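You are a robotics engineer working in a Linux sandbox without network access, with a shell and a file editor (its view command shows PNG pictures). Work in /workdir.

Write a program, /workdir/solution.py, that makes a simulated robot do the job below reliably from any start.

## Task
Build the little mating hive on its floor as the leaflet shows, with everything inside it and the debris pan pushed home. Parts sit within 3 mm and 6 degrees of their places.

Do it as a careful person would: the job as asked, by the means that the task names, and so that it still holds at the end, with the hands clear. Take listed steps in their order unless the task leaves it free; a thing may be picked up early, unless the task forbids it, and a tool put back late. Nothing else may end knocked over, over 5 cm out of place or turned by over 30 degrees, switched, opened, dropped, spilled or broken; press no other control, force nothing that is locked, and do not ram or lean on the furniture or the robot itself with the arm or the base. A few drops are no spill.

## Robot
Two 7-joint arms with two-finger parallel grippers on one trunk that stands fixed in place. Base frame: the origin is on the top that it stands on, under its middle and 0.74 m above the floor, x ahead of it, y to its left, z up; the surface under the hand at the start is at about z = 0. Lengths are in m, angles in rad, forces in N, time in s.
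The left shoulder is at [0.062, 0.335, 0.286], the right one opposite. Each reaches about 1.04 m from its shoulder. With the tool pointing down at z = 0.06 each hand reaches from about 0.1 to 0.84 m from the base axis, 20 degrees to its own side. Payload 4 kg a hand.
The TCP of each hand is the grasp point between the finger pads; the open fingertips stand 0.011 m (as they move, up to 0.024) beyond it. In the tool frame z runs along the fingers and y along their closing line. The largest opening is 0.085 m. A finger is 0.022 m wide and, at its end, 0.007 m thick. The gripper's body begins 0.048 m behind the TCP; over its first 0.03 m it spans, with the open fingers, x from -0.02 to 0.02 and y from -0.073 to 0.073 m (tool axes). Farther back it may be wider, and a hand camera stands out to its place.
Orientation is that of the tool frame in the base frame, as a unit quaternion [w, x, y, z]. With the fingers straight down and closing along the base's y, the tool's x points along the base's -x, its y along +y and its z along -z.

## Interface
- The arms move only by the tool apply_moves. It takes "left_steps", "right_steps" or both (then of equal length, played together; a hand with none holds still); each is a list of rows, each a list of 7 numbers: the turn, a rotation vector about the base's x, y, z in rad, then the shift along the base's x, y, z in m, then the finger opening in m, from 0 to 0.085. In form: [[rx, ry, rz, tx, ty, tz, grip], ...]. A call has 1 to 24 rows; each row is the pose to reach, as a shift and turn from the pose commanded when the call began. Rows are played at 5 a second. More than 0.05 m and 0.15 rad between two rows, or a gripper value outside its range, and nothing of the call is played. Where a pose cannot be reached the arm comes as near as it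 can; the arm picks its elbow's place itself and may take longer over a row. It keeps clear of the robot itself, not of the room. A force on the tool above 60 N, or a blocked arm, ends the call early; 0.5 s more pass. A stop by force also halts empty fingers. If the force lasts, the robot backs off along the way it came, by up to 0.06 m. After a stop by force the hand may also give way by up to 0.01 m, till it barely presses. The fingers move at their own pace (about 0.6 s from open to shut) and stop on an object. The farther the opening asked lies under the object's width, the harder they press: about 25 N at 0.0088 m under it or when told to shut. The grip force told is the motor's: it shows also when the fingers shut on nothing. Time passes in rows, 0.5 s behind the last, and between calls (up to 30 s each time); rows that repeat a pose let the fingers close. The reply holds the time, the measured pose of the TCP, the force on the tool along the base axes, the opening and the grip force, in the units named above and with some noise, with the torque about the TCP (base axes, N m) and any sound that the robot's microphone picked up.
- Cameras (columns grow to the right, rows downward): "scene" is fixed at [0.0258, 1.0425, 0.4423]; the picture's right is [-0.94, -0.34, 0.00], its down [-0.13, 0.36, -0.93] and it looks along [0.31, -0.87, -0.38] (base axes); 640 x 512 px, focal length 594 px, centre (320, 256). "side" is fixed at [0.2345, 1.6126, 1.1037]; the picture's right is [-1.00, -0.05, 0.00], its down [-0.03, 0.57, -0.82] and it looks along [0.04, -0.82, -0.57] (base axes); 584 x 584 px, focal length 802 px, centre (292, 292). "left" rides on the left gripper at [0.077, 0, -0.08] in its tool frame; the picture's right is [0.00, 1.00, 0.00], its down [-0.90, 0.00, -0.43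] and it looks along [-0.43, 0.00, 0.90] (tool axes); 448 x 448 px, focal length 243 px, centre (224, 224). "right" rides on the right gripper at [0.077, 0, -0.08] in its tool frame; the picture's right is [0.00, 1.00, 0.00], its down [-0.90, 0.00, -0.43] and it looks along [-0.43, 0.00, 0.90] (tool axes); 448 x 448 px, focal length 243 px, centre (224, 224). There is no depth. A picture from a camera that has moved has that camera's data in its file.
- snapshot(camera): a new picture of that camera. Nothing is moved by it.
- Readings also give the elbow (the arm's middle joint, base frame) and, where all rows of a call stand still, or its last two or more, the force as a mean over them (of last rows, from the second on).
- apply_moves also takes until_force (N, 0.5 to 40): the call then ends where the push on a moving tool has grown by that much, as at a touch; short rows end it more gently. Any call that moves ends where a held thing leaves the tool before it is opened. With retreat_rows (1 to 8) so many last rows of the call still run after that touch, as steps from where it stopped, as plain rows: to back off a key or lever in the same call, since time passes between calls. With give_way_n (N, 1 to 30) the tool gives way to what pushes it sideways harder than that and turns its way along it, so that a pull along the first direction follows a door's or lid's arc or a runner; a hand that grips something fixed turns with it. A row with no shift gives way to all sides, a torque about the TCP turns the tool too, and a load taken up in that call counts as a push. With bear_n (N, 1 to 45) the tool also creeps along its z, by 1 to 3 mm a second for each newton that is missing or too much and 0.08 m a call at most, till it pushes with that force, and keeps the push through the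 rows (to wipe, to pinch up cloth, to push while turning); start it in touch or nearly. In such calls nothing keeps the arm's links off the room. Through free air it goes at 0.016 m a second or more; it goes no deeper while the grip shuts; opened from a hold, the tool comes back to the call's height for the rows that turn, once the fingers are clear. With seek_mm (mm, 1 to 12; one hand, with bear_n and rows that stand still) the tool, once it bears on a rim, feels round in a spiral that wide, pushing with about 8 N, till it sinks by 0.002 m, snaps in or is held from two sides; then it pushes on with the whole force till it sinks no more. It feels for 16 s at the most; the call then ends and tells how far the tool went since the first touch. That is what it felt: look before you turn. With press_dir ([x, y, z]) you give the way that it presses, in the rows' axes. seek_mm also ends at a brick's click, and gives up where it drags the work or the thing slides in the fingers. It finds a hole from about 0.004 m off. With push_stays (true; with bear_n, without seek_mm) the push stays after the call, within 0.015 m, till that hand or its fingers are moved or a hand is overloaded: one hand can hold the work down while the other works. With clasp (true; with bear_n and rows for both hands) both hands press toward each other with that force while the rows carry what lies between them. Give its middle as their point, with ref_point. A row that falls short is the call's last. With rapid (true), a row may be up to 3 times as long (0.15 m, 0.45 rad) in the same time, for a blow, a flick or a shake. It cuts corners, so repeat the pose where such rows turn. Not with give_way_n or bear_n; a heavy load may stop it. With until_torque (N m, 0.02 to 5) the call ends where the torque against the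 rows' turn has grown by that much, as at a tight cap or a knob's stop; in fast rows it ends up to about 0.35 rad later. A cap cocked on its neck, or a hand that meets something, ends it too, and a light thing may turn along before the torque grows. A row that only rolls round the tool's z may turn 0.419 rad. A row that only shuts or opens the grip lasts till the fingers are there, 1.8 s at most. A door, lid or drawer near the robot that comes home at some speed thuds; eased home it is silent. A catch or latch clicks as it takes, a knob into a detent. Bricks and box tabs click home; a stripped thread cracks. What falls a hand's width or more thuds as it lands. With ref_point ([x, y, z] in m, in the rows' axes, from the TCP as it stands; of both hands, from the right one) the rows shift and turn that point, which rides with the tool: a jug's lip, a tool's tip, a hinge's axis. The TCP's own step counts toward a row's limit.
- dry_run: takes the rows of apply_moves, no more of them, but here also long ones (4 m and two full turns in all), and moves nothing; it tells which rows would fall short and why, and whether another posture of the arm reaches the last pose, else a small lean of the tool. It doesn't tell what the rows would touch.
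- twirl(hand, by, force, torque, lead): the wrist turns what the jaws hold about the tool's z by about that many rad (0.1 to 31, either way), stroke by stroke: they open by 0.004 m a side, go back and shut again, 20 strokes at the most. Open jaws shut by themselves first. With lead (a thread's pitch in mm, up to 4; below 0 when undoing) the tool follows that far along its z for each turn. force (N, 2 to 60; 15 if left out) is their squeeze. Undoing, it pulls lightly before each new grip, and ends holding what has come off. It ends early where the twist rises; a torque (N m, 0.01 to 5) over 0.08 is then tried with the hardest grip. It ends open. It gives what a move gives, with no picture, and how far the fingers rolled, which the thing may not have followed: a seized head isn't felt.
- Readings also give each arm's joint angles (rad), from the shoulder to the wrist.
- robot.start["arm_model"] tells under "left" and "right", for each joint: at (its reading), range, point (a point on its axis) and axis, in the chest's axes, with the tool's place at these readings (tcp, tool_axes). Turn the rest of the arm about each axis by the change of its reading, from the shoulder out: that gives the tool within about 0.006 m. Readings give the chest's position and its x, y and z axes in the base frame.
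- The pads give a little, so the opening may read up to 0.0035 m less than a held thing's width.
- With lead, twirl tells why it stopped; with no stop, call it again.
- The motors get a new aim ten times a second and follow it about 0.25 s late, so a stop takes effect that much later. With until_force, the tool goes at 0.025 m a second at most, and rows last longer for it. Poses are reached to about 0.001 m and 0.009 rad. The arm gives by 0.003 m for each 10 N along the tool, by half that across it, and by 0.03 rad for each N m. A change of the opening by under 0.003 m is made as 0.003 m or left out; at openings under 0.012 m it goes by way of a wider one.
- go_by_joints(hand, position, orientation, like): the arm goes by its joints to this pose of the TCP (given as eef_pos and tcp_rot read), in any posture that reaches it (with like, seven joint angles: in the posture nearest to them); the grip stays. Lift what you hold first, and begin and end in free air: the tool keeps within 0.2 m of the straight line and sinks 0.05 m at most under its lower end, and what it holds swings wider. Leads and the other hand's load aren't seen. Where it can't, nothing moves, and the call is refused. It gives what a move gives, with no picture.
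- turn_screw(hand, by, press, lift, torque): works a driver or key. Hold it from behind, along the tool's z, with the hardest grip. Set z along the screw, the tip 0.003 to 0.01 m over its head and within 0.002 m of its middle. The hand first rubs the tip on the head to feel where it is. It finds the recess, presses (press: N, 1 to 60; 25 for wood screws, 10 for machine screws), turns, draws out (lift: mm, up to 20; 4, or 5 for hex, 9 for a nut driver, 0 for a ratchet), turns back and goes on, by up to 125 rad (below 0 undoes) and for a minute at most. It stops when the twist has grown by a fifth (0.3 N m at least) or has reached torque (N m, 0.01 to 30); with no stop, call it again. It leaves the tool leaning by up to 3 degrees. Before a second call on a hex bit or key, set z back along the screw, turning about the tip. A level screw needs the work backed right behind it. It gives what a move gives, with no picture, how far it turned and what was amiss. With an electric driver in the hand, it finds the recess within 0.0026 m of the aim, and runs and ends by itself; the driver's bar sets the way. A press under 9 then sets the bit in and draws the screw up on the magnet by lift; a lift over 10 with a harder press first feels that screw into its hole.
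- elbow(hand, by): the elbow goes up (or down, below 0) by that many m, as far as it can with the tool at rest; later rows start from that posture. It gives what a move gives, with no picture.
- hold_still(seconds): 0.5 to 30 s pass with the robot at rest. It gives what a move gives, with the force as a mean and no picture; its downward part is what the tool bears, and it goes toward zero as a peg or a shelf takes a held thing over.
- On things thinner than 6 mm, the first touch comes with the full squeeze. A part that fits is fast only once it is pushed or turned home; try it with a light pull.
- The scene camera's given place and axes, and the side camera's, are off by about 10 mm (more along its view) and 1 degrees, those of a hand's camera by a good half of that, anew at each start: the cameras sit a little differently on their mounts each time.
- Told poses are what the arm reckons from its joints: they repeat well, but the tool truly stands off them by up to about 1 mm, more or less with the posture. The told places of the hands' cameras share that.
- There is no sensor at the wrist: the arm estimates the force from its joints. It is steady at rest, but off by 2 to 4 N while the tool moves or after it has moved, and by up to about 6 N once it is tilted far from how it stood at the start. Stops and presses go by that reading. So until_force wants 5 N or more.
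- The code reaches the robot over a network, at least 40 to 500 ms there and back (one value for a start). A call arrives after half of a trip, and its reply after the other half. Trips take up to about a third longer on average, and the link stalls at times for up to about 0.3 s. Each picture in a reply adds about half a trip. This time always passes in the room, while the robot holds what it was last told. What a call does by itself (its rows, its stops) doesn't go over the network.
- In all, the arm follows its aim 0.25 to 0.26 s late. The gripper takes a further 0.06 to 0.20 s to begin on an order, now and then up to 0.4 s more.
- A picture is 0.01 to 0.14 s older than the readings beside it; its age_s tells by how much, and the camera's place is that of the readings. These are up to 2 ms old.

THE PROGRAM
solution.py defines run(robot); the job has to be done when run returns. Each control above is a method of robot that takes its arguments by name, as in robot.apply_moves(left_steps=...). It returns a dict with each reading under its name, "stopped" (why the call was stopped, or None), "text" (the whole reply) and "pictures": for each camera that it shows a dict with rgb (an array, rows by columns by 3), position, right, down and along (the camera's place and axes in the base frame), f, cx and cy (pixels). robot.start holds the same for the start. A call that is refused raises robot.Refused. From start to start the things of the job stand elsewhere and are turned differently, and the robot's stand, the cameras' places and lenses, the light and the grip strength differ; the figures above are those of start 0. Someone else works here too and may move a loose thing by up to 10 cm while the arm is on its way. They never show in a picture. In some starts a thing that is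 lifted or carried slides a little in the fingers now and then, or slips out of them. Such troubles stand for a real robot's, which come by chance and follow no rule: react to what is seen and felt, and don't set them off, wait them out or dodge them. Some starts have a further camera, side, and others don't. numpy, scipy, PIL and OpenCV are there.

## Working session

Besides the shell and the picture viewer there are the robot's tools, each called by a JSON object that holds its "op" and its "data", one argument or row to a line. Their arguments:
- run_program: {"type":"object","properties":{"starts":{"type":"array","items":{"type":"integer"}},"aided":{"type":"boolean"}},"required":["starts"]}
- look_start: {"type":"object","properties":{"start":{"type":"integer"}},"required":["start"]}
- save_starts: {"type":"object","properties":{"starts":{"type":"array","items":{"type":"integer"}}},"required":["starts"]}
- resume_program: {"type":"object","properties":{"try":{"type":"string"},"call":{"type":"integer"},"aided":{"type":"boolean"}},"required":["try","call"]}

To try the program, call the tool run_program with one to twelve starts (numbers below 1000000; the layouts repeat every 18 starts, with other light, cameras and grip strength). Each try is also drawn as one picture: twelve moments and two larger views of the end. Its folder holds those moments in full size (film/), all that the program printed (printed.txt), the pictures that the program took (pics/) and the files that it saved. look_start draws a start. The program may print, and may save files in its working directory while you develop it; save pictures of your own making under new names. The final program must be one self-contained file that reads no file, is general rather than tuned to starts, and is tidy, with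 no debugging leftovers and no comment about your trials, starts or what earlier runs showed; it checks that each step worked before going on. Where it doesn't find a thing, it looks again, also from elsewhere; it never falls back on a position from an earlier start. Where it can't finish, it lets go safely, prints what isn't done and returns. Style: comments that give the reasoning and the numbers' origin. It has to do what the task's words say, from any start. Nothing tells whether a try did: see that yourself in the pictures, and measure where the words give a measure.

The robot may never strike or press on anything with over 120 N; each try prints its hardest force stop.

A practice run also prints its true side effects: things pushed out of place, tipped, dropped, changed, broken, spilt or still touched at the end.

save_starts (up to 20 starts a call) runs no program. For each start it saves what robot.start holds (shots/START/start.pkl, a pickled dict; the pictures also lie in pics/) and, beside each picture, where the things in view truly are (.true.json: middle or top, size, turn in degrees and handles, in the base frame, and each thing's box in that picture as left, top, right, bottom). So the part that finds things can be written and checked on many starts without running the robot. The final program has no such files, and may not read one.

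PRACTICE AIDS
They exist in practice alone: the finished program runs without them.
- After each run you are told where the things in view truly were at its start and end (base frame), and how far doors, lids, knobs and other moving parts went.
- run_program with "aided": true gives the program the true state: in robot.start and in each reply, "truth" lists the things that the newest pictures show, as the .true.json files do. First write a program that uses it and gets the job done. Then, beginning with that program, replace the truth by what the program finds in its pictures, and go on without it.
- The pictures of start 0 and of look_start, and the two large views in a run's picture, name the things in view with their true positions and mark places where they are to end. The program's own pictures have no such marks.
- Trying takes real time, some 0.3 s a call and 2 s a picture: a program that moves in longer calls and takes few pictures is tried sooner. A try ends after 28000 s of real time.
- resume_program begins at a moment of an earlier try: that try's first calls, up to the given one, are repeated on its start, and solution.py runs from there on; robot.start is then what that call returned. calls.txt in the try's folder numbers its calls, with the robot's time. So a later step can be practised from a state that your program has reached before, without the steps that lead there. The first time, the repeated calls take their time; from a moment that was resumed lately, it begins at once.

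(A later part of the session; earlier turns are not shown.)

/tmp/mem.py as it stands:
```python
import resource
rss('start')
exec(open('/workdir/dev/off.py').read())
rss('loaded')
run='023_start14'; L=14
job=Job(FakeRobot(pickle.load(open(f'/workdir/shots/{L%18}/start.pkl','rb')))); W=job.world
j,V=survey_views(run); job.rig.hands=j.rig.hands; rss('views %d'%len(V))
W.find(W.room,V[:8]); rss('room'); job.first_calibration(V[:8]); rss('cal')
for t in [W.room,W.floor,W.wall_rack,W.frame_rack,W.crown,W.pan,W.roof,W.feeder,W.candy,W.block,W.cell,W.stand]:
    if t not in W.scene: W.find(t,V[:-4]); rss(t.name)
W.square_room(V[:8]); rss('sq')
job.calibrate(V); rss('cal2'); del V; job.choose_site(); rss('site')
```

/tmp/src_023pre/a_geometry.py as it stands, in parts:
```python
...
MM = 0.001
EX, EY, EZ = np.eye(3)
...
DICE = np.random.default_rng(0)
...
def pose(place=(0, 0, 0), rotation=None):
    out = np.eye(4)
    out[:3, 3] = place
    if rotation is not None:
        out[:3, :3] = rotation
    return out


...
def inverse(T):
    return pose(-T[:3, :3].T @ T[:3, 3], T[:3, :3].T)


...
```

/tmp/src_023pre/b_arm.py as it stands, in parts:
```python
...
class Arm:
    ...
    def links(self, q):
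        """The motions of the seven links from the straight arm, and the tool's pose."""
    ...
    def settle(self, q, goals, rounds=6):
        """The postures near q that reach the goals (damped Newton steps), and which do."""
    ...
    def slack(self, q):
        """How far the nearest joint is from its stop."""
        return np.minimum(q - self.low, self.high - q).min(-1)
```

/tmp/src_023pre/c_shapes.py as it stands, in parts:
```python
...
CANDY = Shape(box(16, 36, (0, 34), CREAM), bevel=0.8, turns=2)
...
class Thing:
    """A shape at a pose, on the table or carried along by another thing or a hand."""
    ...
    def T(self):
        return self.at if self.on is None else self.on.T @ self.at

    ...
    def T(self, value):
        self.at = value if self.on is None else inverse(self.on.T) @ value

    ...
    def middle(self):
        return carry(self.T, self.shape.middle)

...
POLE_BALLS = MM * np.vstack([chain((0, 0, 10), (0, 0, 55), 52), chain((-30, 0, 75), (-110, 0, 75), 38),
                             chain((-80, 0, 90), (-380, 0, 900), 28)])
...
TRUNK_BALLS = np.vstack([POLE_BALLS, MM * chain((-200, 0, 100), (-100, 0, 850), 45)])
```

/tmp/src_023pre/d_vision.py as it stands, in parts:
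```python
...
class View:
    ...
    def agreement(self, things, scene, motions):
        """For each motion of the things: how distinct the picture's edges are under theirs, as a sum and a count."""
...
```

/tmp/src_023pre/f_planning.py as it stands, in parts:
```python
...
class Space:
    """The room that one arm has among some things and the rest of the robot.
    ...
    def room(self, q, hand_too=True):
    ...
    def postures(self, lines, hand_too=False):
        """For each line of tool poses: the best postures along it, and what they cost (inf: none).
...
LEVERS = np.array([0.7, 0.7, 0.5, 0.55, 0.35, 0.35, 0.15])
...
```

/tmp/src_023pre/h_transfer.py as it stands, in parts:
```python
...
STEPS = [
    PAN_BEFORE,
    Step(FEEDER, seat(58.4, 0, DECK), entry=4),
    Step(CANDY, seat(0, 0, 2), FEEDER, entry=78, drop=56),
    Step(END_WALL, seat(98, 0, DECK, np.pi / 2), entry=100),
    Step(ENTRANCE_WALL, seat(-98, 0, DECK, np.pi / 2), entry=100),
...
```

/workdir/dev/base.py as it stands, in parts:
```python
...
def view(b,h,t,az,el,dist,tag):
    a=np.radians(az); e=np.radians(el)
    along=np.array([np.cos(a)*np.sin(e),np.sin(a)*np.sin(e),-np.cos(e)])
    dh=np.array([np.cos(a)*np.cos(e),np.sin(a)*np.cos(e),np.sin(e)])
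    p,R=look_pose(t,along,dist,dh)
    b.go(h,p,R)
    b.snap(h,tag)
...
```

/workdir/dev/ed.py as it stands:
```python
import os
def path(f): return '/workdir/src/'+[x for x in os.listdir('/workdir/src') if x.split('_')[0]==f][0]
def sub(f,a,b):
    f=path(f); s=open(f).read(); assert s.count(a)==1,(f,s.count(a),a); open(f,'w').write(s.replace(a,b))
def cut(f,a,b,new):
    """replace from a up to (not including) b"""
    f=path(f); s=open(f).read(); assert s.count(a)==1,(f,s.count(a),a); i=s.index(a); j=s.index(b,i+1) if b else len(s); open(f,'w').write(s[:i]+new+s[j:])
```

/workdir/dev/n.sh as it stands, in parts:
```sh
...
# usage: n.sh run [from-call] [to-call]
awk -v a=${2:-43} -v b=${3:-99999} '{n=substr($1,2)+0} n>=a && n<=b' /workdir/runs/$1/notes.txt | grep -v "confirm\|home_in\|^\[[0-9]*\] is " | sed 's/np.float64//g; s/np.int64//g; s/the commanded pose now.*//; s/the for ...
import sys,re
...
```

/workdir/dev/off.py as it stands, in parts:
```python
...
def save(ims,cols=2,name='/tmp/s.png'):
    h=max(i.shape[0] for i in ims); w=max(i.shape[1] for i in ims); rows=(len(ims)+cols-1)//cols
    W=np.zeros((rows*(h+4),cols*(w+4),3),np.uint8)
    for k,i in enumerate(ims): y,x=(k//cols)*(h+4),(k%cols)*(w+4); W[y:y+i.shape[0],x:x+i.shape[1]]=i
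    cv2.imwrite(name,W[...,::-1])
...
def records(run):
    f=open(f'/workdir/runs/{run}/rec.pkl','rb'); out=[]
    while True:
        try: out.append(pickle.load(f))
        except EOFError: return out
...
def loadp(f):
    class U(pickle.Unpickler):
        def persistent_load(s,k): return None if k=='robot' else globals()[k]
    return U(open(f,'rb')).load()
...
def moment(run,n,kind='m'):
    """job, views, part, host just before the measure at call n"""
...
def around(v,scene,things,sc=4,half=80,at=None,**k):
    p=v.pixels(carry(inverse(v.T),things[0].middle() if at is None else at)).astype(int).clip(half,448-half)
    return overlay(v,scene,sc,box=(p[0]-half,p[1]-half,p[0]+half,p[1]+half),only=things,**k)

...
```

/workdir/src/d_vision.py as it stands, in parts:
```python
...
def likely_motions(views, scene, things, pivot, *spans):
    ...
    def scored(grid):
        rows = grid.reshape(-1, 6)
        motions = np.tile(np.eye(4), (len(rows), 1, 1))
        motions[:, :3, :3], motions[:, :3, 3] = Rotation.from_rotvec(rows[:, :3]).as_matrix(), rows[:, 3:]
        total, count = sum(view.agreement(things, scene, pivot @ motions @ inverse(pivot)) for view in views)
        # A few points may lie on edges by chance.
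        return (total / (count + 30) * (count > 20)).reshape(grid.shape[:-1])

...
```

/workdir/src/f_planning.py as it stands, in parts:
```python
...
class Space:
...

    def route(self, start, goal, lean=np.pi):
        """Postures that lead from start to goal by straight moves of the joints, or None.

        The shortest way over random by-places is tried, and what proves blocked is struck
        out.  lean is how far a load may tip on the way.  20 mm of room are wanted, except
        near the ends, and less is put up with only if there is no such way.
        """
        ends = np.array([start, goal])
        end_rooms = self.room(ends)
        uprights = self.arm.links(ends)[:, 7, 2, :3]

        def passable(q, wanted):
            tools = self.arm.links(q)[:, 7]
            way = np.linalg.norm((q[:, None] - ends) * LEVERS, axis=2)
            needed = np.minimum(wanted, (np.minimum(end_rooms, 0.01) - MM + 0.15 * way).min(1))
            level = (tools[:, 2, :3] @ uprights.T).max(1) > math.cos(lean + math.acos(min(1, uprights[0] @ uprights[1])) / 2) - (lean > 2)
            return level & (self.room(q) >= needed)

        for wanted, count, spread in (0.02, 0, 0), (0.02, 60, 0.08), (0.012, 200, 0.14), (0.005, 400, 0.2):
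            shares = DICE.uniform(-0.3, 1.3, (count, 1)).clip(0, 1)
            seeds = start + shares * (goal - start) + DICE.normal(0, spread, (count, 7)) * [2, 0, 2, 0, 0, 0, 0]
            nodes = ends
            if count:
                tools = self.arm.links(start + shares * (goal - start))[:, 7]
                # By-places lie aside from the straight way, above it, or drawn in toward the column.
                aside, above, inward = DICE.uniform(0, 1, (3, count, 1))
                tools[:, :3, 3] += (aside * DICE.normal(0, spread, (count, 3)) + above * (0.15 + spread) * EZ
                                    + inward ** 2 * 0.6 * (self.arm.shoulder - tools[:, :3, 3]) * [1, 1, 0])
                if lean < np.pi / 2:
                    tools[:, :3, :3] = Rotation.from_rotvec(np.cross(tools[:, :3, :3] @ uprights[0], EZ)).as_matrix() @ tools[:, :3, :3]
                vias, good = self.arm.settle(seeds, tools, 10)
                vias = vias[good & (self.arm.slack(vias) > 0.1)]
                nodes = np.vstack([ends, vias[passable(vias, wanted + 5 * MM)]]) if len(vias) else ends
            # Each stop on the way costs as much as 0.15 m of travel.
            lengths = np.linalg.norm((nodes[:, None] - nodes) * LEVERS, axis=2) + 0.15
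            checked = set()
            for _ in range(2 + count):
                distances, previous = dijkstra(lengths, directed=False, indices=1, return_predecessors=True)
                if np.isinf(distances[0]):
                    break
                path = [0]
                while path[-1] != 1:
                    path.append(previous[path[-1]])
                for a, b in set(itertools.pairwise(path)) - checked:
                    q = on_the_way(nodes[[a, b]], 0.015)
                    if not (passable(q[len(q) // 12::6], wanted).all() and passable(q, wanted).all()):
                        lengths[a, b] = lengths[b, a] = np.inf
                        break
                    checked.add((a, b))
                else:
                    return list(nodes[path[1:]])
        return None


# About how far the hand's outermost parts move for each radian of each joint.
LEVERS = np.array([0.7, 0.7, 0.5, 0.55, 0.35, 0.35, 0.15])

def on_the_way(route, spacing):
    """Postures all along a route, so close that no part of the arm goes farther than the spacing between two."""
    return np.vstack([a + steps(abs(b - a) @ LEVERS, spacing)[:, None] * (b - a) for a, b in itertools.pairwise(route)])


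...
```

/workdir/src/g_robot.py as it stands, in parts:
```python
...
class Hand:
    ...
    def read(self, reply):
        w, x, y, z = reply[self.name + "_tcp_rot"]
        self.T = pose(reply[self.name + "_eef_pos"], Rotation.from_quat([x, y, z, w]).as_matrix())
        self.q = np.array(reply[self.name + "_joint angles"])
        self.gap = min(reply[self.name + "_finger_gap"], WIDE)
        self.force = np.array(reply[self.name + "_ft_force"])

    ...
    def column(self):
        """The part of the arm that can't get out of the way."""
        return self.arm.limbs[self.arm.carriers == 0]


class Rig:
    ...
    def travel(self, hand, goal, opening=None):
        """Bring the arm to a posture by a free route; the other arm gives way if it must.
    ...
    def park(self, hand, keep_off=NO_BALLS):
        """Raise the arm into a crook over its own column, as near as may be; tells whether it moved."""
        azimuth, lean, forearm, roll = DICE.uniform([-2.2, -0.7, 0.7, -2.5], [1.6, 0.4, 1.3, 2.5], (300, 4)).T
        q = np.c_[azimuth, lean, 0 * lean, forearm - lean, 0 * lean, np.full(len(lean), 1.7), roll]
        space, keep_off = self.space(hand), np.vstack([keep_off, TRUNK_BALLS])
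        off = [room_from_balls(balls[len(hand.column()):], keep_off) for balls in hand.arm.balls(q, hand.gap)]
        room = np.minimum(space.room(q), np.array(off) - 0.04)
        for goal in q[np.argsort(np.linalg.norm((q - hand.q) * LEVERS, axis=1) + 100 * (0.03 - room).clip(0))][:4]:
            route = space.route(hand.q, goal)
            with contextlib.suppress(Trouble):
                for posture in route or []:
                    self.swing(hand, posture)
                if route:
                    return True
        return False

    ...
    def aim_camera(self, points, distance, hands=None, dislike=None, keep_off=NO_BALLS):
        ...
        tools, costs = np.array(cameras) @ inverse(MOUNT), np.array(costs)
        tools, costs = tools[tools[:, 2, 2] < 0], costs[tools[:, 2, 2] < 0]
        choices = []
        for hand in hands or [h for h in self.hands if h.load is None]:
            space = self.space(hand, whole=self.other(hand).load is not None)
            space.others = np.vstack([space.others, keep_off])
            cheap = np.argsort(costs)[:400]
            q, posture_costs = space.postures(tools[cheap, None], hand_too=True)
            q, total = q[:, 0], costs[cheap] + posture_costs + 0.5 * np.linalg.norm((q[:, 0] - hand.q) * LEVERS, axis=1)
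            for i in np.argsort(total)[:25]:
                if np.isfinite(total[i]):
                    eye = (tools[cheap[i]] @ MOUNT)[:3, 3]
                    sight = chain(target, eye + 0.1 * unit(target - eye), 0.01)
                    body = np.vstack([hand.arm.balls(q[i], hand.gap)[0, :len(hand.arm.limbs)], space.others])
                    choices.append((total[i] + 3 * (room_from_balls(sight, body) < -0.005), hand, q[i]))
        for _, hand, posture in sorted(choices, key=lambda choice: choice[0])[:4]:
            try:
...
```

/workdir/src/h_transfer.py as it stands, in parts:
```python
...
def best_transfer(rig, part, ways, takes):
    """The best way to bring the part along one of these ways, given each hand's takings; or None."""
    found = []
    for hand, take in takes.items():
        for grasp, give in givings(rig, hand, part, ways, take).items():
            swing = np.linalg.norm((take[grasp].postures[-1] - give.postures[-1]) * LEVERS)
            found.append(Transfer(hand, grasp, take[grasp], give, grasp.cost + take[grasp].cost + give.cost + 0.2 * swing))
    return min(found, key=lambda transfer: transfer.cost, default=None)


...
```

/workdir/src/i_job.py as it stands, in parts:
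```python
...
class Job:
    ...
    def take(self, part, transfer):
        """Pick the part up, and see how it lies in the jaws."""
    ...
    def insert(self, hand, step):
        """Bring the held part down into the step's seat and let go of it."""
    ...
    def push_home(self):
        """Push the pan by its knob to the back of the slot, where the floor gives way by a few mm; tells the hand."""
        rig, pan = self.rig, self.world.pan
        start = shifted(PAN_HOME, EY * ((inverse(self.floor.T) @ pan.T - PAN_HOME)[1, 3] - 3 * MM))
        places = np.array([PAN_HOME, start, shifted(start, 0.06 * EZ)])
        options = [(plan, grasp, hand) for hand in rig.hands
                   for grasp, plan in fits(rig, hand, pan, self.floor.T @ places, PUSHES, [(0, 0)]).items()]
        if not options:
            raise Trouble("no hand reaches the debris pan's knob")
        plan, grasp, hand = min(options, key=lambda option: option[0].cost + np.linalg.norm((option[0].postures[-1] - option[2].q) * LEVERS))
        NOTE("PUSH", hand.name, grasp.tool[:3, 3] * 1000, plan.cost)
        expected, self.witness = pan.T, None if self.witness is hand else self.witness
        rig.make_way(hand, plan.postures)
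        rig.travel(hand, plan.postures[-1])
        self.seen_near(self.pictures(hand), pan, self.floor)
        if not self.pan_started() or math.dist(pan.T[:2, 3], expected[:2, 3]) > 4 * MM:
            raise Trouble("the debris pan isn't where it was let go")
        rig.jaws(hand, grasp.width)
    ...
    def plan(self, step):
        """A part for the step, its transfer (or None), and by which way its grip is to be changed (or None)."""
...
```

View /tmp/s.png

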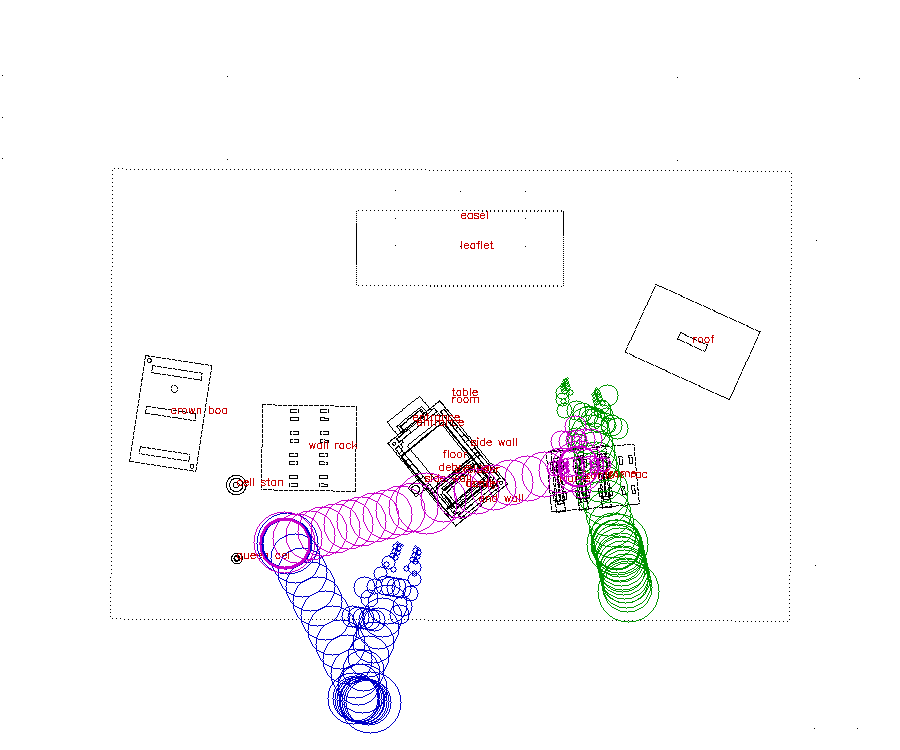

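```bash
cd /workdir; cat > /tmp/r.py <<'E'
exec(open('/workdir/dev/off.py').read())
for run,rng in (('023_start10',(225,290)),('023_start10',(440,526)),('023_start3',(520,545)),('023_start3',(775,815))):
    R=records(run); print(run)
    for n in range(*rng):
        if n<len(R) and R[n][0]=='go_by_joints': h=R[n][1]['hand']; print(n,h,np.round(R[n][2][h+'_joint angles'],2),np.round(R[n][2][h+'_eef_pos'],3))
j=loadp('/workdir/runs/023_start10/fail.pkl'); print(j.rig.hands[0].arm.low,j.rig.hands[0].arm.high, TRUNK_BALLS, POLE_BALLS)
E
python3 /tmp/r.py
```

```text
023_start10
225 left [ 0.15  0.46 -0.05  2.   -0.78  1.4   1.16] [0.262 0.072 0.246]
254 right [ 1.97 -0.09 -0.15  2.14  0.31  1.62 -0.09] [ 0.091 -0.204  0.306]
255 right [ 2.64  0.5  -0.27  2.19  0.57  1.52  1.02] [-0.004 -0.148  0.226]
256 right [ 2.75  0.62 -0.06  2.09  0.6   1.43  1.1 ] [-0.037 -0.119  0.192]
259 left [ 0.88  0.55  0.02  1.66 -0.4   1.29  1.36] [ 0.217 -0.034  0.183]
262 left [ 0.53 -0.3  -0.02  1.18 -0.02  1.7  -0.73] [0.297 0.175 0.624]
264 left [-0.24 -0.4   0.    1.37 -0.    1.7  -0.48] [0.29  0.384 0.576]
265 left [-0.17 -0.49 -0.    1.43  0.    1.7  -0.16] [0.261 0.363 0.573]
267 left [ 0.02 -0.52 -0.    1.34 -0.    1.7  -0.17] [0.262 0.324 0.615]
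268 left [-0.11 -0.68 -0.    1.48  0.01  1.7  -1.08] [0.203 0.347 0.582]
270 left [ 0.08 -0.56  0.    1.28 -0.01  1.7  -0.52] [0.246 0.312 0.648]
272 left [-0.39 -0.68  0.    1.4  -0.    1.7  -0.47] [0.198 0.386 0.619]
274 left [-0.06 -0.44 -0.    1.22  0.    1.7  -1.42] [0.292 0.342 0.646]
277 left [ 0.89 -0.07 -0.11  2.2   0.22  1.37  0.5 ] [0.188 0.256 0.256]
023_start10
442 right [ 1.4   0.34 -0.04  1.66  0.32  1.45  0.73] [ 0.2   -0.005  0.272]
469 right [ 1.06  1.13  0.02  0.37 -0.13  1.46 -2.59] [0.402 0.338 0.181]
482 right [ 0.96  0.75 -0.02  1.33 -0.05  1.25 -0.26] [0.332 0.094 0.138]
505 right [ 0.52 -0.03 -0.01  1.   -0.    1.7   0.45] [ 0.394 -0.136  0.607]
512 right [ 0.42 -0.34  0.    1.09  0.01  1.7   1.71] [ 0.308 -0.225  0.676]
514 right [ 0.51 -0.11  0.03  0.87  0.01  1.7   2.  ] [ 0.386 -0.164  0.691]
518 right [ 0.47 -0.34 -0.    1.07 -0.01  1.7  -1.64] [ 0.298 -0.205  0.683]
520 right [ 0.22 -0.23  0.    0.96  0.    1.7  -0.68] [ 0.366 -0.261  0.698]
524 left [ 2.2   0.15 -0.57  1.94  0.08  1.74  1.66] [-0.055  0.258  0.312]
525 left [ 1.58 -0.42  0.    1.57 -0.01  1.7   2.1 ] [0.054 0.127 0.502]
023_start3
534 left [ 0.6   0.39 -0.    0.56  0.01  1.7   1.08] [0.524 0.012 0.582]
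537 left [ 1.53  0.9  -0.86  1.53  1.02  1.78 -2.52] [ 0.058 -0.103  0.177]
538 left [ 1.66  0.99 -0.74  1.25  1.09  1.81 -2.43] [ 0.03  -0.179  0.175]
539 left [ 1.72  1.03 -0.69  1.11  1.13  1.83 -2.4 ] [ 0.018 -0.212  0.177]
023_start3
789 left [ 0.92 -0.03  0.03  0.99  0.    1.7  -2.  ] [0.302 0.028 0.612]
792 right [ 0.85  0.42 -0.41  1.91  0.39  1.36  0.83] [ 0.238 -0.124  0.198]
793 right [ 1.51  0.36 -0.84  2.36  0.78  1.51  1.89] [ 0.162 -0.135  0.241]
794 right [ 2.75  0.76 -0.83  1.98  0.24  1.64  1.55] [-0.078 -0.337  0.206]
795 right [ 2.8   0.91 -0.43  2.41  1.36  1.34  2.92] [-0.129 -0.073  0.098]
808 right [ 2.79  0.87 -0.7   2.41  1.17  1.51  2.9 ] [-0.126 -0.119  0.135]
809 right [ 1.44  0.3  -0.68  2.36  0.74  0.9   2.29] [ 0.076 -0.089  0.143]
810 right [ 0.65  0.32 -0.33  2.36  0.94  0.04  0.92] [0.286 0.002 0.131]
811 right [ 0.19  0.34 -0.22  2.36  1.06 -0.36  0.24] [ 0.432 -0.059  0.174]
812 right [-0.2   0.34 -0.03  2.36  1.2  -0.8  -0.48] [ 0.528 -0.198  0.238]
813 left [ 0.35  0.81 -0.01  1.05 -0.92  1.28  2.34] [ 0.573 -0.117  0.291]
814 left [ 0.31  0.96 -0.07  1.18 -0.95  1.11  2.57] [ 0.58  -0.111  0.164]
[-3.0543 -2.1991 -3.0543  0.0349 -3.0543 -2.042  -3.0543] [3.0543 2.1991 3.0543 2.5307 3.0543 2.042  3.0543] [[ 0.      0.      0.01    0.052 ]
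 [ 0.      0.      0.0325  0.052 ]
 [ 0.      0.      0.055   0.052 ]
 [-0.03    0.      0.075   0.038 ]
 [-0.0567  0.      0.075   0.038 ]
 [-0.0833  0.      0.075   0.038 ]
 [-0.11    0.      0.075   0.038 ]
 [-0.08    0.      0.09    0.028 ]
 [-0.0877  0.      0.1108  0.028 ]
 [-0.0954  0.      0.1315  0.028 ]
 [-0.1031  0.      0.1523  0.028 ]
 [-0.1108  0.      0.1731  0.028 ]
 [-0.1185  0.      0.1938  0.028 ]
 [-0.1262  0.      0.2146  0.028 ]
 [-0.1338  0.      0.2354  0.028 ]
 [-0.1415  0.      0.2562  0.028 ]
 [-0.1492  0.      0.2769  0.028 ]
 [-0.1569  0.      0.2977  0.028 ]
 [-0.1646  0.      0.3185  0.028 ]
 [-0.1723  0.      0.3392  0.028 ]
 [-0.18    0.      0.36    0.028 ]
 [-0.1877  0.      0.3808  0.028 ]
 [-0.1954  0.      0.4015  0.028 ]
 [-0.2031  0.      0.4223  0.028 ]
 [-0.2108  0.      0.4431  0.028 ]
 [-0.2185  0.      0.4638  0.028 ]
 [-0.2262  0.      0.4846  0.028 ]
 [-0.2338  0.      0.5054  0.028 ]
 [-0.2415  0.      0.5262  0.028 ]
 [-0.2492  0.      0.5469  0.028 ]
 [-0.2569  0.      0.5677  0.028 ]
 [-0.2646  0.      0.5885  0.028 ]
 [-0.2723  0.      0.6092  0.028 ]
 [-0.28    0.      0.63    0.028 ]
 [-0.2877  0.      0.6508  0.028 ]
 [-0.2954  0.      0.6715  0.028 ]
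 [-0.3031  0.      0.6923  0.028 ]
 [-0.3108  0.      0.7131  0.028 ]
 [-0.3185  0.      0.7338  0.028 ]
 [-0.3262  0.      0.7546  0.028 ]
 [-0.3338  0.      0.7754  0.028 ]
 [-0.3415  0.      0.7962  0.028 ]
 [-0.3492  0.      0.8169  0.028 ]
 [-0.3569  0.      0.8377  0.028 ]
 [-0.3646  0.      0.8585  0.028 ]
 [-0.3723  0.      0.8792  0.028 ]
 [-0.38    0.      0.9     0.028 ]
 [-0.2     0.      0.1     0.045 ]
 [-0.1955  0.      0.1341  0.045 ]
 [-0.1909  0.      0.1682  0.045 ]
 [-0.1864  0.      0.2023  0.045 ]
 [-0.1818  0.      0.2364  0.045 ]
 [-0.1773  0.      0.2705  0.045 ]
 [-0.1727  0.      0.3045  0.045 ]
 [-0.1682  0.      0.3386  0.045 ]
 [-0.1636  0.      0.3727  0.045 ]
 [-0.1591  0.      0.4068  0.045 ]
 [-0.1545  0.      0.4409  0.045 ]
 [-0.15    0.      0.475   0.045 ]
 [-0.1455  0.      0.5091  0.045 ]
 [-0.1409  0.      0.5432  0.045 ]
 [-0.1364  0.      0.5773  0.045 ]
 [-0.1318  0.      0.6114  0.045 ]
 [-0.1273  0.      0.6455  0.045 ]
 [-0.1227  0.      0.6795  0.045 ]
 [-0.1182  0.      0.7136  0.045 ]
 [-0.1136  0.      0.7477  0.045 ]
 [-0.1091  0.      0.7818  0.045 ]
 [-0.1045  0.      0.8159  0.045 ]
 [-0.1     0.      0.85    0.045 ]] [[ 0.      0.      0.01    0.052 ]
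 [ 0.      0.      0.0325  0.052 ]
 [ 0.      0.      0.055   0.052 ]
 [-0.03    0.      0.075   0.038 ]
 [-0.0567  0.      0.075   0.038 ]
 [-0.0833  0.      0.075   0.038 ]
 [-0.11    0.      0.075   0.038 ]
 [-0.08    0.      0.09    0.028 ]
 [-0.0877  0.      0.1108  0.028 ]
 [-0.0954  0.      0.1315  0.028 ]
 [-0.1031  0.      0.1523  0.028 ]
 [-0.1108  0.      0.1731  0.028 ]
 [-0.1185  0.      0.1938  0.028 ]
 [-0.1262  0.      0.2146  0.028 ]
 [-0.1338  0.      0.2354  0.028 ]
 [-0.1415  0.      0.2562  0.028 ]
 [-0.1492  0.      0.2769  0.028 ]
 [-0.1569  0.      0.2977  0.028 ]
 [-0.1646  0.      0.3185  0.028 ]
 [-0.1723  0.      0.3392  0.028 ]
 [-0.18    0.      0.36    0.028 ]
 [-0.1877  0.      0.3808  0.028 ]
 [-0.1954  0.      0.4015  0.028 ]
 [-0.2031  0.      0.4223  0.028 ]
 [-0.2108  0.      0.4431  0.028 ]
 [-0.2185  0.      0.4638  0.028 ]
 [-0.2262  0.      0.4846  0.028 ]
 [-0.2338  0.      0.5054  0.028 ]
 [-0.2415  0.      0.5262  0.028 ]
 [-0.2492  0.      0.5469  0.028 ]
 [-0.2569  0.      0.5677  0.028 ]
 [-0.2646  0.      0.5885  0.028 ]
 [-0.2723  0.      0.6092  0.028 ]
 [-0.28    0.      0.63    0.028 ]
 [-0.2877  0.      0.6508  0.028 ]
 [-0.2954  0.      0.6715  0.028 ]
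 [-0.3031  0.      0.6923  0.028 ]
 [-0.3108  0.      0.7131  0.028 ]
 [-0.3185  0.      0.7338  0.028 ]
 [-0.3262  0.      0.7546  0.028 ]
 [-0.3338  0.      0.7754  0.028 ]
 [-0.3415  0.      0.7962  0.028 ]
 [-0.3492  0.      0.8169  0.028 ]
 [-0.3569  0.      0.8377  0.028 ]
 [-0.3646  0.      0.8585  0.028 ]
 [-0.3723  0.      0.8792  0.028 ]
 [-0.38    0.      0.9     0.028 ]]
```

```bash
cd /workdir; python3 - <<'E'
import sys; sys.path.insert(0,'dev')
from ed import *
sub('d','''        total, count = sum(view.agreement(things, scene, pivot @ motions @ inverse(pivot)) for view in views)
''','''        batches = np.array_split(pivot @ motions @ inverse(pivot), 1 + len(rows) // 2500)
        total, count = np.hstack([sum(view.agreement(things, scene, batch) for view in views) for batch in batches])
''')
cut('f','    def route(self, start, goal, lean=np.pi):','# About how far the hand','''    def route(self, start, goal, lean=np.pi):
        """Postures that lead from start to goal by straight moves of the joints, or None.

        lean is how far a load may tip on the way.  20 mm of room are wanted, except
        near the ends, and less is put up with only if there is no such way.
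        """
        ends = np.array([start, goal])
        end_rooms = self.room(ends)
        uprights = self.arm.links(ends)[:, 7, 2, :3]

        def passable(q, spare=0.0):
            tools = self.arm.links(q)[:, 7]
            needed = np.minimum(wanted + spare, (np.minimum(end_rooms, 0.01) - MM + 0.15 * travels(q[:, None] - ends)).min(1))
            level = (tools[:, 2, :3] @ uprights.T).max(1) > math.cos(lean + math.acos(min(1, uprights[0] @ uprights[1])) / 2) - (lean > 2)
            return level & (self.room(q) >= needed)

        upright = uprights[0] if lean < np.pi / 2 else None
        for wanted, find_stops in ((0.02, lambda: ends[:0]),
                                   (0.02, lambda: self.by_places(ends, 60, 0.08, upright, passable)),
                                   (0.012, lambda: self.by_places(ends, 200, 0.14, upright, passable)),
                                   (0.012, lambda: self.explored(ends, passable)),
                                   (0.005, lambda: self.by_places(ends, 400, 0.2, upright, passable)),
                                   (0.005, lambda: self.explored(ends, passable))):
            route = shortest(np.vstack([ends, find_stops()]), passable)
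            if route:
                return route
        return None

    def by_places(self, ends, count, spread, upright, passable):
        """Free postures that lie aside from the straight way between the ends, above it, or drawn in
        toward the column.  If a direction in the tool is given, that stands upright in them."""
        straight = ends[0] + DICE.uniform(-0.3, 1.3, (count, 1)).clip(0, 1) * (ends[1] - ends[0])
        tools, (aside, above, inward) = self.arm.links(straight)[:, 7], DICE.uniform(0, 1, (3, count, 1))
        tools[:, :3, 3] += (aside * DICE.normal(0, spread, (count, 3)) + above * (0.15 + spread) * EZ
                            + inward ** 2 * 0.6 * (self.arm.shoulder - tools[:, :3, 3]) * [1, 1, 0])
        if upright is not None:
            tools[:, :3, :3] = Rotation.from_rotvec(np.cross(tools[:, :3, :3] @ upright, EZ)).as_matrix() @ tools[:, :3, :3]
        q, good = self.arm.settle(straight + DICE.normal(0, spread, (count, 7)) * [2, 0, 2, 0, 0, 0, 0], tools, 10)
        q = q[good & (self.arm.slack(q) > 0.1)]
        return q[passable(q, 5 * MM)]

    def explored(self, ends, passable):
        """The postures of a way that is found by growing a tree from either end till the two meet."""
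        count, strides = 24, np.arange(1, 13)[:, None] * 0.012
        nodes, parents, sides = ends, np.array([0, 1]), np.array([0, 1])
        for side in [0, 1] * 70:
            own, other = np.flatnonzero(sides == side), np.flatnonzero(sides != side)
            # A third of the shoots aim at the other tree, a third high up, and a third anywhere near.
            targets = DICE.choice(other[-count:], count // 3)
            aims = np.vstack([nodes[targets], crooks(count // 3), nodes[DICE.choice(own, count // 3)] + DICE.normal(0, 0.3, (count // 3, 7))])
            aims[count // 3:] = aims[count // 3:].clip(self.arm.low + 0.1, self.arm.high - 0.1)
            roots = own[travels(aims[:, None] - nodes[own]).argmin(1)]
            ways = (aims - nodes[roots])[:, None]
            shoots = nodes[roots, None] + ways * (strides / (travels(ways)[..., None] + 1e-9)).clip(0, 1)
            lengths = passable(shoots.reshape(-1, 7), MM).reshape(count, -1).cumprod(1).sum(1)
            tips, grown = shoots[np.arange(count), lengths - 1], lengths > 0
            for i in np.flatnonzero(grown & (travels(tips - aims) < 1e-6))[:1]:
                if i < len(targets):
                    path = {roots[i], targets[i]}
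                    while not path >= set(parents[list(path)]):
                        path.update(parents[list(path)])
                    return nodes[list(path - {0, 1})]
            nodes, parents, sides = np.vstack([nodes, tips[grown]]), np.r_[parents, roots[grown]], np.r_[sides, sides[roots[grown]]]
        return ends[:0]


def shortest(nodes, passable):
    """The shortest way from the first posture to the second over any of the others, or None.

    The moves of the shortest way are tried, and what proves blocked is struck out.
    """
    # Each stop on the way costs as much as 0.15 m of travel.
    lengths, checked = travels(nodes[:, None] - nodes) + 0.15, set()
    for _ in range(600):
        distances, previous = dijkstra(lengths, directed=False, indices=1, return_predecessors=True)
        if np.isinf(distances[0]):
            break
        path = [0]
        while path[-1] != 1:
            path.append(previous[path[-1]])
        for a, b in set(itertools.pairwise(path)) - checked:
            q = on_the_way(nodes[[a, b]], 0.015)
            if not (passable(q[len(q) // 12::6]).all() and passable(q).all()):
                lengths[a, b] = lengths[b, a] = np.inf
                break
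            checked.add((a, b))
        else:
            return list(nodes[path[1:]])
    return None


def crooks(count):
    """Postures, drawn at random, with the arm raised into a crook over its own column."""
    azimuth, lean, forearm, roll = DICE.uniform([-2.2, -0.7, 0.7, -2.5], [1.6, 0.4, 1.3, 2.5], (count, 4)).T
    return np.c_[azimuth, lean, 0 * lean, forearm - lean, 0 * lean, np.full(count, 1.7), roll]


''')
sub('f','''def on_the_way(route, spacing):''','''def travels(changes):
    """About how far the hand moves for these changes of the posture."""
    return np.linalg.norm(changes * LEVERS, axis=-1)


def on_the_way(route, spacing):''')
sub('g','''        azimuth, lean, forearm, roll = DICE.uniform([-2.2, -0.7, 0.7, -2.5], [1.6, 0.4, 1.3, 2.5], (300, 4)).T
        q = np.c_[azimuth, lean, 0 * lean, forearm - lean, 0 * lean, np.full(len(lean), 1.7), roll]
        space, keep_off = self.space(hand), np.vstack([keep_off, TRUNK_BALLS])''','''        q, space, keep_off = crooks(300), self.space(hand), np.vstack([keep_off, TRUNK_BALLS])''')
sub('g','np.linalg.norm((q - hand.q) * LEVERS, axis=1)','travels(q - hand.q)')
sub('g','np.linalg.norm((q[:, 0] - hand.q) * LEVERS, axis=1)','travels(q[:, 0] - hand.q)')
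sub('h','np.linalg.norm((take[grasp].postures[-1] - give.postures[-1]) * LEVERS)','travels(take[grasp].postures[-1] - give.postures[-1])')
sub('i','np.linalg.norm((option[0].postures[-1] - option[2].q) * LEVERS)','travels(option[0].postures[-1] - option[2].q)')
E
grep -n "LEVERS" src/*.py; cat > /tmp/r.py <<'E'
exec(open('/workdir/dev/off.py').read())
job=loadp('/workdir/runs/023_start10/fail.pkl'); rig=job.rig
step=STEPS[9]; part,tr,st=job.plan(step); h=tr.hand; goal=tr.take.postures[0]
ex=Space.explored
def e(s,*a):
    t=time.time(); r=ex(s,*a); print('  explored',len(r),time.time()-t); return r
Space.explored=e
for k in range(5):
    t=time.time(); r=rig.space(h).route(h.q,goal); print(r and len(r),r and travels(np.diff([h.q,*r],axis=0)).sum(),time.time()-t)
print(np.array(r))
E
python3 /tmp/r.py; python3 /tmp/mem.py | tail -3
```

```text
src/f_planning.py:191:LEVERS = np.array([0.7, 0.7, 0.5, 0.55, 0.35, 0.35, 0.15])
src/f_planning.py:196:    return np.linalg.norm(changes * LEVERS, axis=-1)
src/f_planning.py:201:    return np.vstack([a + steps(abs(b - a) @ LEVERS, spacing)[:, None] * (b - a) for a, b in itertools.pairwise(route)])
3 2.676667418251747 2.910548686981201
  explored 21 1.0632293224334717
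5 1.96527138488816 6.780679225921631
  explored 0 4.207544326782227
  explored 29 2.229287624359131
3 2.38640012274686 14.786253213882446
  explored 28 3.095179796218872
4 2.408363876454062 8.16005539894104
3 2.8088129591712905 3.453788995742798
[[ 2.5948  0.2159  0.0881  2.4169  0.9626  1.6796  2.8334]
 [ 1.2172 -0.0855 -0.369   2.028  -0.0358  1.1872 -1.6621]
 [ 1.3063  0.7728  0.0001  0.8509 -0.0041  1.5124 -1.3965]]
sq 435 398
cal2 435 390
site 435 361
```

```bash
cd /workdir; sed -i 's/for side in \[0, 1\] \* 70:/for side in [0, 1] * 100:/' src/f_planning.py; awk '{n=substr($1,2)+0} n>=200 && n<=400' runs/023_start7/notes.txt | grep -v -E "home_in|REFUSED" | sed 's/Support.*//; s/np.float64//g' | cut -c1-230 | head -70; python3 - <<'E'
exec(open('/workdir/dev/off.py').read())
R=records('023_start7'); last=None
for n in range(200,400):
    for t in (R[n][2].get('truth') or []) if isinstance(R[n][2],dict) else []:
        if t['name']=='bee candy':
            s=(t['centre'],t['yaw'],t.get('tilt'))
            if s!=last: print(n,s)
            last=s
E
```

```text
[200] confirm candy <-135.5 195.2 0.0 yaw -41.68 tilt 0.05> 
[203] confirm candy <-135.8 194.9 -0.0 yaw -41.57 tilt 0.06> 
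[205] gap 31.9 of 32
[207] stopped apply_moves stopped in row 6 (right hand): the held thing left the tool; the commanded pose is now the measured one
[207] TROUBLE the candy didn't come up
[239] hunt candy <-133.6 158.4 15.9 yaw 6.32 tilt 89.99> [  0.8096   0.8096   0.76   958.    ]
[247] hunt candy <-100.1 152.9 15.9 yaw -124.68 tilt 89.99> [   0.7672    0.7672    0.842  1318.    ]
[247] confirm candy <-99.8 153.0 15.7 yaw -152.62 tilt 89.96> 
[247] TAKE candy right lean 96 [-10.7737   0.      27.8676] [-0. -1. -0.] open 85 cost 2.15
[252] confirm candy <-99.3 152.7 15.7 yaw -145.98 tilt 89.96> 
[255] confirm candy <-98.8 152.4 15.7 yaw -124.52 tilt 89.98> 
[257] gap 71.9 of 72
[261] measure candy <-98.6 152.2 165.0 yaw -13.89 tilt 89.85> in hand [-0.3762  0.3135  0.7762] base [0. 0. 0.] [  0.6637   0.6637   0.6112 210.    ] [0. 0. 0. 0.] [(0.66)]
[261] lifted 0.977 0.17 352 328
[267] measure candy <400.1 200.2 158.2 yaw 54.14 tilt 89.63> in hand [ 0.8435 -0.0673  0.5434] base [0. 0. 0.] [  0.7441   0.7441   0.9803 212.    ] [0. 0. 0. 0.] [(0.74)]
[270] stopped apply_moves stopped in row 14 (right hand): the force on the tool changed by as much as was asked; the commanded pose now lies on the row's line, as far along as the tool got
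[275] confirm candy <401.7 201.1 15.9 yaw -146.72 tilt 89.99> 
[275] TAKE candy left lean 36 [-6.3675  0.     37.7641] [0. 1. 0.] open 85 cost 8.91
[281] confirm candy <400.9 202.6 16.0 yaw -142.60 tilt 89.99> 
[281] confirm candy <440.8 236.5 -0.0 yaw 35.96 tilt 0.00> 
[281] confirm candy <439.7 233.5 0.0 yaw 36.05 tilt 0.00> 
[281] confirm candy <415.4 213.2 0.0 yaw 35.81 tilt 0.00> 
[281] confirm candy <395.9 110.9 0.0 yaw 86.97 tilt 0.00> 
[282] TROUBLE the candy isn't where it was
[296] confirm wall rack <662.7 184.9 0.2 yaw -179.01 tilt 0.18> 
[296] confirm frame rack <265.2 103.1 0.4 yaw 176.66 tilt 0.05> 
[296] confirm floor <475.7 22.2 0.3 yaw -179.43 tilt 0.05> 
[296] hunt candy <428.4 221.4 16.0 yaw -93.04 tilt 89.99> [  0.7861   0.7861   0.8106 958.    ]
[302] hunt candy <400.5 202.1 16.0 yaw 85.27 tilt 89.59> [   0.6917    0.6917    0.7902 1344.    ]
[302] confirm wall rack <662.6 184.7 0.2 yaw -179.01 tilt 0.19> 
[302] confirm frame rack <264.3 103.5 0.4 yaw 176.62 tilt 0.08> 
[302] confirm floor <475.6 21.9 0.4 yaw -179.40 tilt 0.01> 
[302] confirm candy <427.8 222.2 15.8 yaw 83.84 tilt 89.56> 
[302] TAKE candy left lean 96 [10.7737  0.     27.8676] [-0. -1. -0.] open 85 cost 1.45
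[307] confirm candy <427.9 222.0 15.8 yaw 83.58 tilt 89.55> 
[307] confirm frame rack <264.5 103.7 0.4 yaw 176.75 tilt 0.07> 
[307] confirm floor <474.9 22.4 0.4 yaw -179.36 tilt 0.07> 
[310] confirm candy <427.0 221.4 15.7 yaw 82.11 tilt 89.53> 
[312] gap 71.9 of 72
[316] measure candy <426.3 221.4 166.0 yaw -171.91 tilt 89.49> in hand [-0.2306 -0.0923 -0.3224] base [0. 0. 0.] [  0.6426   0.6426   0.8234 250.    ] [0. 0. 0. 0.] [(0.64)]
[316] lifted 0.436 0.991 352 352
[319] measure candy <449.6 175.4 158.7 yaw 70.68 tilt 89.30> in hand [-0.47    0.1545  0.3629] base [0. 0. 0.] [  0.6369   0.6369   0.9864 246.    ] [0. 0. 0. 0.] [(0.64)]
[322] stopped apply_moves stopped in row 12 (left hand): the force on the tool changed by as much as was asked; the commanded pose now lies on the row's line, as far along as the tool got
[327] confirm candy <449.7 174.5 16.0 yaw -93.34 tilt 89.99> 
[327] TAKE candy left lean 36 [ 6.3675  0.     37.7641] [-0. -1. -0.] open 85 cost 9.32
[332] confirm candy <449.6 175.2 16.1 yaw -94.98 tilt 89.99> 
[332] confirm candy <518.6 110.1 0.0 yaw 90.53 tilt 0.00> 
[332] confirm candy <439.5 226.8 0.0 yaw 81.60 tilt 0.00> 
[332] confirm candy <497.1 110.0 0.0 yaw 90.70 tilt 0.02> 
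[332] confirm candy <537.8 208.7 -0.0 yaw -179.24 tilt 0.00> 
[333] TROUBLE the candy isn't where it was
[345] confirm wall rack <662.4 184.6 0.3 yaw -178.97 tilt 0.14> 
[345] confirm frame rack <265.4 103.2 0.4 yaw 176.62 tilt 0.07> 
[345] confirm floor <475.7 21.9 0.5 yaw -179.41 tilt 0.03> 
[345] hunt candy <450.0 173.8 16.0 yaw -170.70 tilt 90.00> [   0.754    0.754    0.673 1008.   ]
[353] hunt candy <450.7 174.0 16.1 yaw -169.63 tilt 89.99> [   0.7767    0.7767    0.8621 1264.    ]
[353] confirm wall rack <662.7 184.6 0.3 yaw -178.99 tilt 0.05> 
[353] confirm frame rack <265.2 103.3 0.4 yaw 176.64 tilt 0.12> 
[353] confirm floor <475.5 21.9 0.6 yaw -179.38 tilt 0.01> 
[353] confirm candy <455.4 208.0 16.1 yaw -162.09 tilt 89.96> 
[353] TAKE candy right lean 96 [-10.7737   0.      27.8676] [-0. -1. -0.] open 85 cost 1.46
[359] confirm candy <456.3 207.4 16.1 yaw -162.71 tilt 89.96> 
[362] confirm candy <456.3 207.7 16.0 yaw -164.90 tilt 89.96> 
[364] gap 71.9 of 72
[368] measure candy <456.4 208.4 165.8 yaw 80.09 tilt 87.61> in hand [-0.2701 -0.2111  0.3893] base [0. 0. 0.] [  0.8798   0.8798   0.9788 204.    ] [0. 0. 0. 0.] [(0.88)]
[368] lifted 1.66 2.44 356 328
[371] measure candy <400.5 199.6 158.8 yaw -158.25 tilt 89.33> in hand [0.6776 0.514  0.1908] base [0. 0. 0.] [  0.8454   0.8454   0.9822 218.    ] [0. 0. 0. 0.] [(0.85)]
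[374] stopped apply_moves stopped in row 13 (right hand): the force on the tool changed by as much as was asked; the commanded pose now lies on the row's line, as far along as the tool got
[379] confirm candy <401.6 200.5 15.9 yaw -148.00 tilt 89.98> 
[379] TAKE candy left lean 36 [-6.3675  0.     37.7641] [0. 1. 0.] open 85 cost 9.81
200 ([-0.138, 0.194, 0.017], -42.0, 0)
205 ([-0.137, 0.194, 0.017], -42.0, 0)
206 ([-0.137, 0.194, 0.053], -42.0, 0)
207 ([-0.118, 0.155, 0.016], -18.0, 90)
257 ([-0.118, 0.155, 0.016], 111.0, 90)
258 ([-0.117, 0.155, 0.051], 129.0, 90)
259 ([-0.118, 0.155, 0.166], 140.0, 90)
260 ([-0.118, 0.155, 0.166], -149.0, 90)
262 ([-0.118, 0.155, 0.166], 176.0, 90)
263 ([0.102, 0.117, 0.143], -104.0, 85)
264 ([0.351, 0.215, 0.171], -137.0, 88)
265 ([0.414, 0.211, 0.159], 106.0, 90)
266 ([0.414, 0.211, 0.16], 78.0, 90)
268 ([0.414, 0.211, 0.16], -142.0, 90)
269 ([0.414, 0.211, 0.029], -141.0, 90)
270 ([0.414, 0.211, 0.016], -143.0, 90)
271 ([0.414, 0.211, 0.016], 36.0, 90)
312 ([0.413, 0.212, 0.016], 35.0, 90)
313 ([0.414, 0.212, 0.051], 65.0, 90)
314 ([0.413, 0.212, 0.166], 57.0, 90)
315 ([0.413, 0.211, 0.166], 54.0, 90)
317 ([0.452, 0.191, 0.159], 74.0, 90)
318 ([0.452, 0.191, 0.159], 76.0, 90)
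320 ([0.452, 0.191, 0.16], 62.0, 89)
321 ([0.452, 0.191, 0.029], 65.0, 89)
322 ([0.452, 0.191, 0.016], 77.0, 90)
323 ([0.452, 0.191, 0.016], -94.0, 90)
364 ([0.453, 0.191, 0.016], 125.0, 90)
365 ([0.453, 0.191, 0.051], -93.0, 90)
366 ([0.453, 0.191, 0.166], -99.0, 90)
367 ([0.453, 0.191, 0.166], -108.0, 90)
369 ([0.414, 0.21, 0.16], 38.0, 92)
372 ([0.413, 0.211, 0.161], 40.0, 93)
373 ([0.413, 0.21, 0.029], 39.0, 93)
374 ([0.414, 0.211, 0.016], -144.0, 90)
375 ([0.414, 0.211, 0.016], 101.0, 90)
391 ([0.413, 0.211, 0.016], -150.0, 90)
392 ([0.413, 0.211, 0.052], 47.0, 90)
393 ([0.413, 0.211, 0.167], 45.0, 90)
394 ([0.413, 0.211, 0.166], 88.0, 90)
395 ([0.413, 0.211, 0.166], 89.0, 90)
396 ([0.407, 0.224, 0.115], 45.0, 139)
397 ([0.417, 0.021, 0.178], 1.0, 179)
```

```bash
cd /workdir; grep -E "^\[(275|281|332|38[0-9])\] confirm candy" runs/023_start7/notes.txt | sed 's/np.float64//g;s/np.int64//' | sed -E 's/([0-9]\.[0-9]{2})[0-9]+/\1/g'; cat > /tmp/r.py <<'E'
exec(open('/workdir/dev/off.py').read())
ims=[]
for n in 281,332:
    job,V,part,host=moment('023_start7',n,'l'); ims.append(around(V[0],job.world.scene,[part],sc=4,half=60)); ims.append(around(V[0],[],[Thing('x',CANDY,part.T@pose((1,1,1)))],at=part.middle(),sc=4,half=60))
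save(ims,2)
E
python3 /tmp/r.py
```

```text
[275] confirm candy <401.7 201.1 15.9 yaw -146.72 tilt 89.99> Support(score=(0.82), edges=(0.82), colours=(0.99), length=(282))
[281] confirm candy <400.9 202.6 16.0 yaw -142.60 tilt 89.99> Support(score=(0.59), edges=(0.89), colours=(0.16), length=(230))
[281] confirm candy <440.8 236.5 -0.0 yaw 35.96 tilt 0.00> Support(score=(0.30), edges=(0.30), colours=(0.98), length=(168))
[281] confirm candy <439.7 233.5 0.0 yaw 36.05 tilt 0.00> Support(score=(0.36), edges=(0.36), colours=(0.98), length=(168))
[281] confirm candy <415.4 213.2 0.0 yaw 35.81 tilt 0.00> Support(score=(0.46), edges=(0.73), colours=(0.14), length=(226))
[281] confirm candy <395.9 110.9 0.0 yaw 86.97 tilt 0.00> Support(score=(0.19), edges=(0.19), colours=(0.86), length=(336))
[332] confirm candy <449.6 175.2 16.1 yaw -94.98 tilt 89.99> Support(score=(0.55), edges=(0.77), colours=(0.21), length=(230))
[332] confirm candy <518.6 110.1 0.0 yaw 90.53 tilt 0.00> Support(score=(0.29), edges=(0.29), colours=(0.86), length=(296))
[332] confirm candy <439.5 226.8 0.0 yaw 81.60 tilt 0.00> Support(score=(0.29), edges=(0.29), colours=(0.98), length=(168))
[332] confirm candy <497.1 110.0 0.0 yaw 90.70 tilt 0.02> Support(score=(0.36), edges=(0.36), colours=(0.77), length=(336))
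[332] confirm candy <537.8 208.7 -0.0 yaw -179.24 tilt 0.00> Support(score=(0.13), edges=(0.13), colours=(0.98), length=(242))
[386] confirm candy <400.5 201.9 16.0 yaw -150.80 tilt 89.98> Support(score=(0.90), edges=(0.90), colours=(0.63), length=(230))
[389] confirm candy <400.5 201.5 16.0 yaw -153.61 tilt 89.96> Support(score=(0.79), edges=(0.79), colours=(0.72), length=(272))
```

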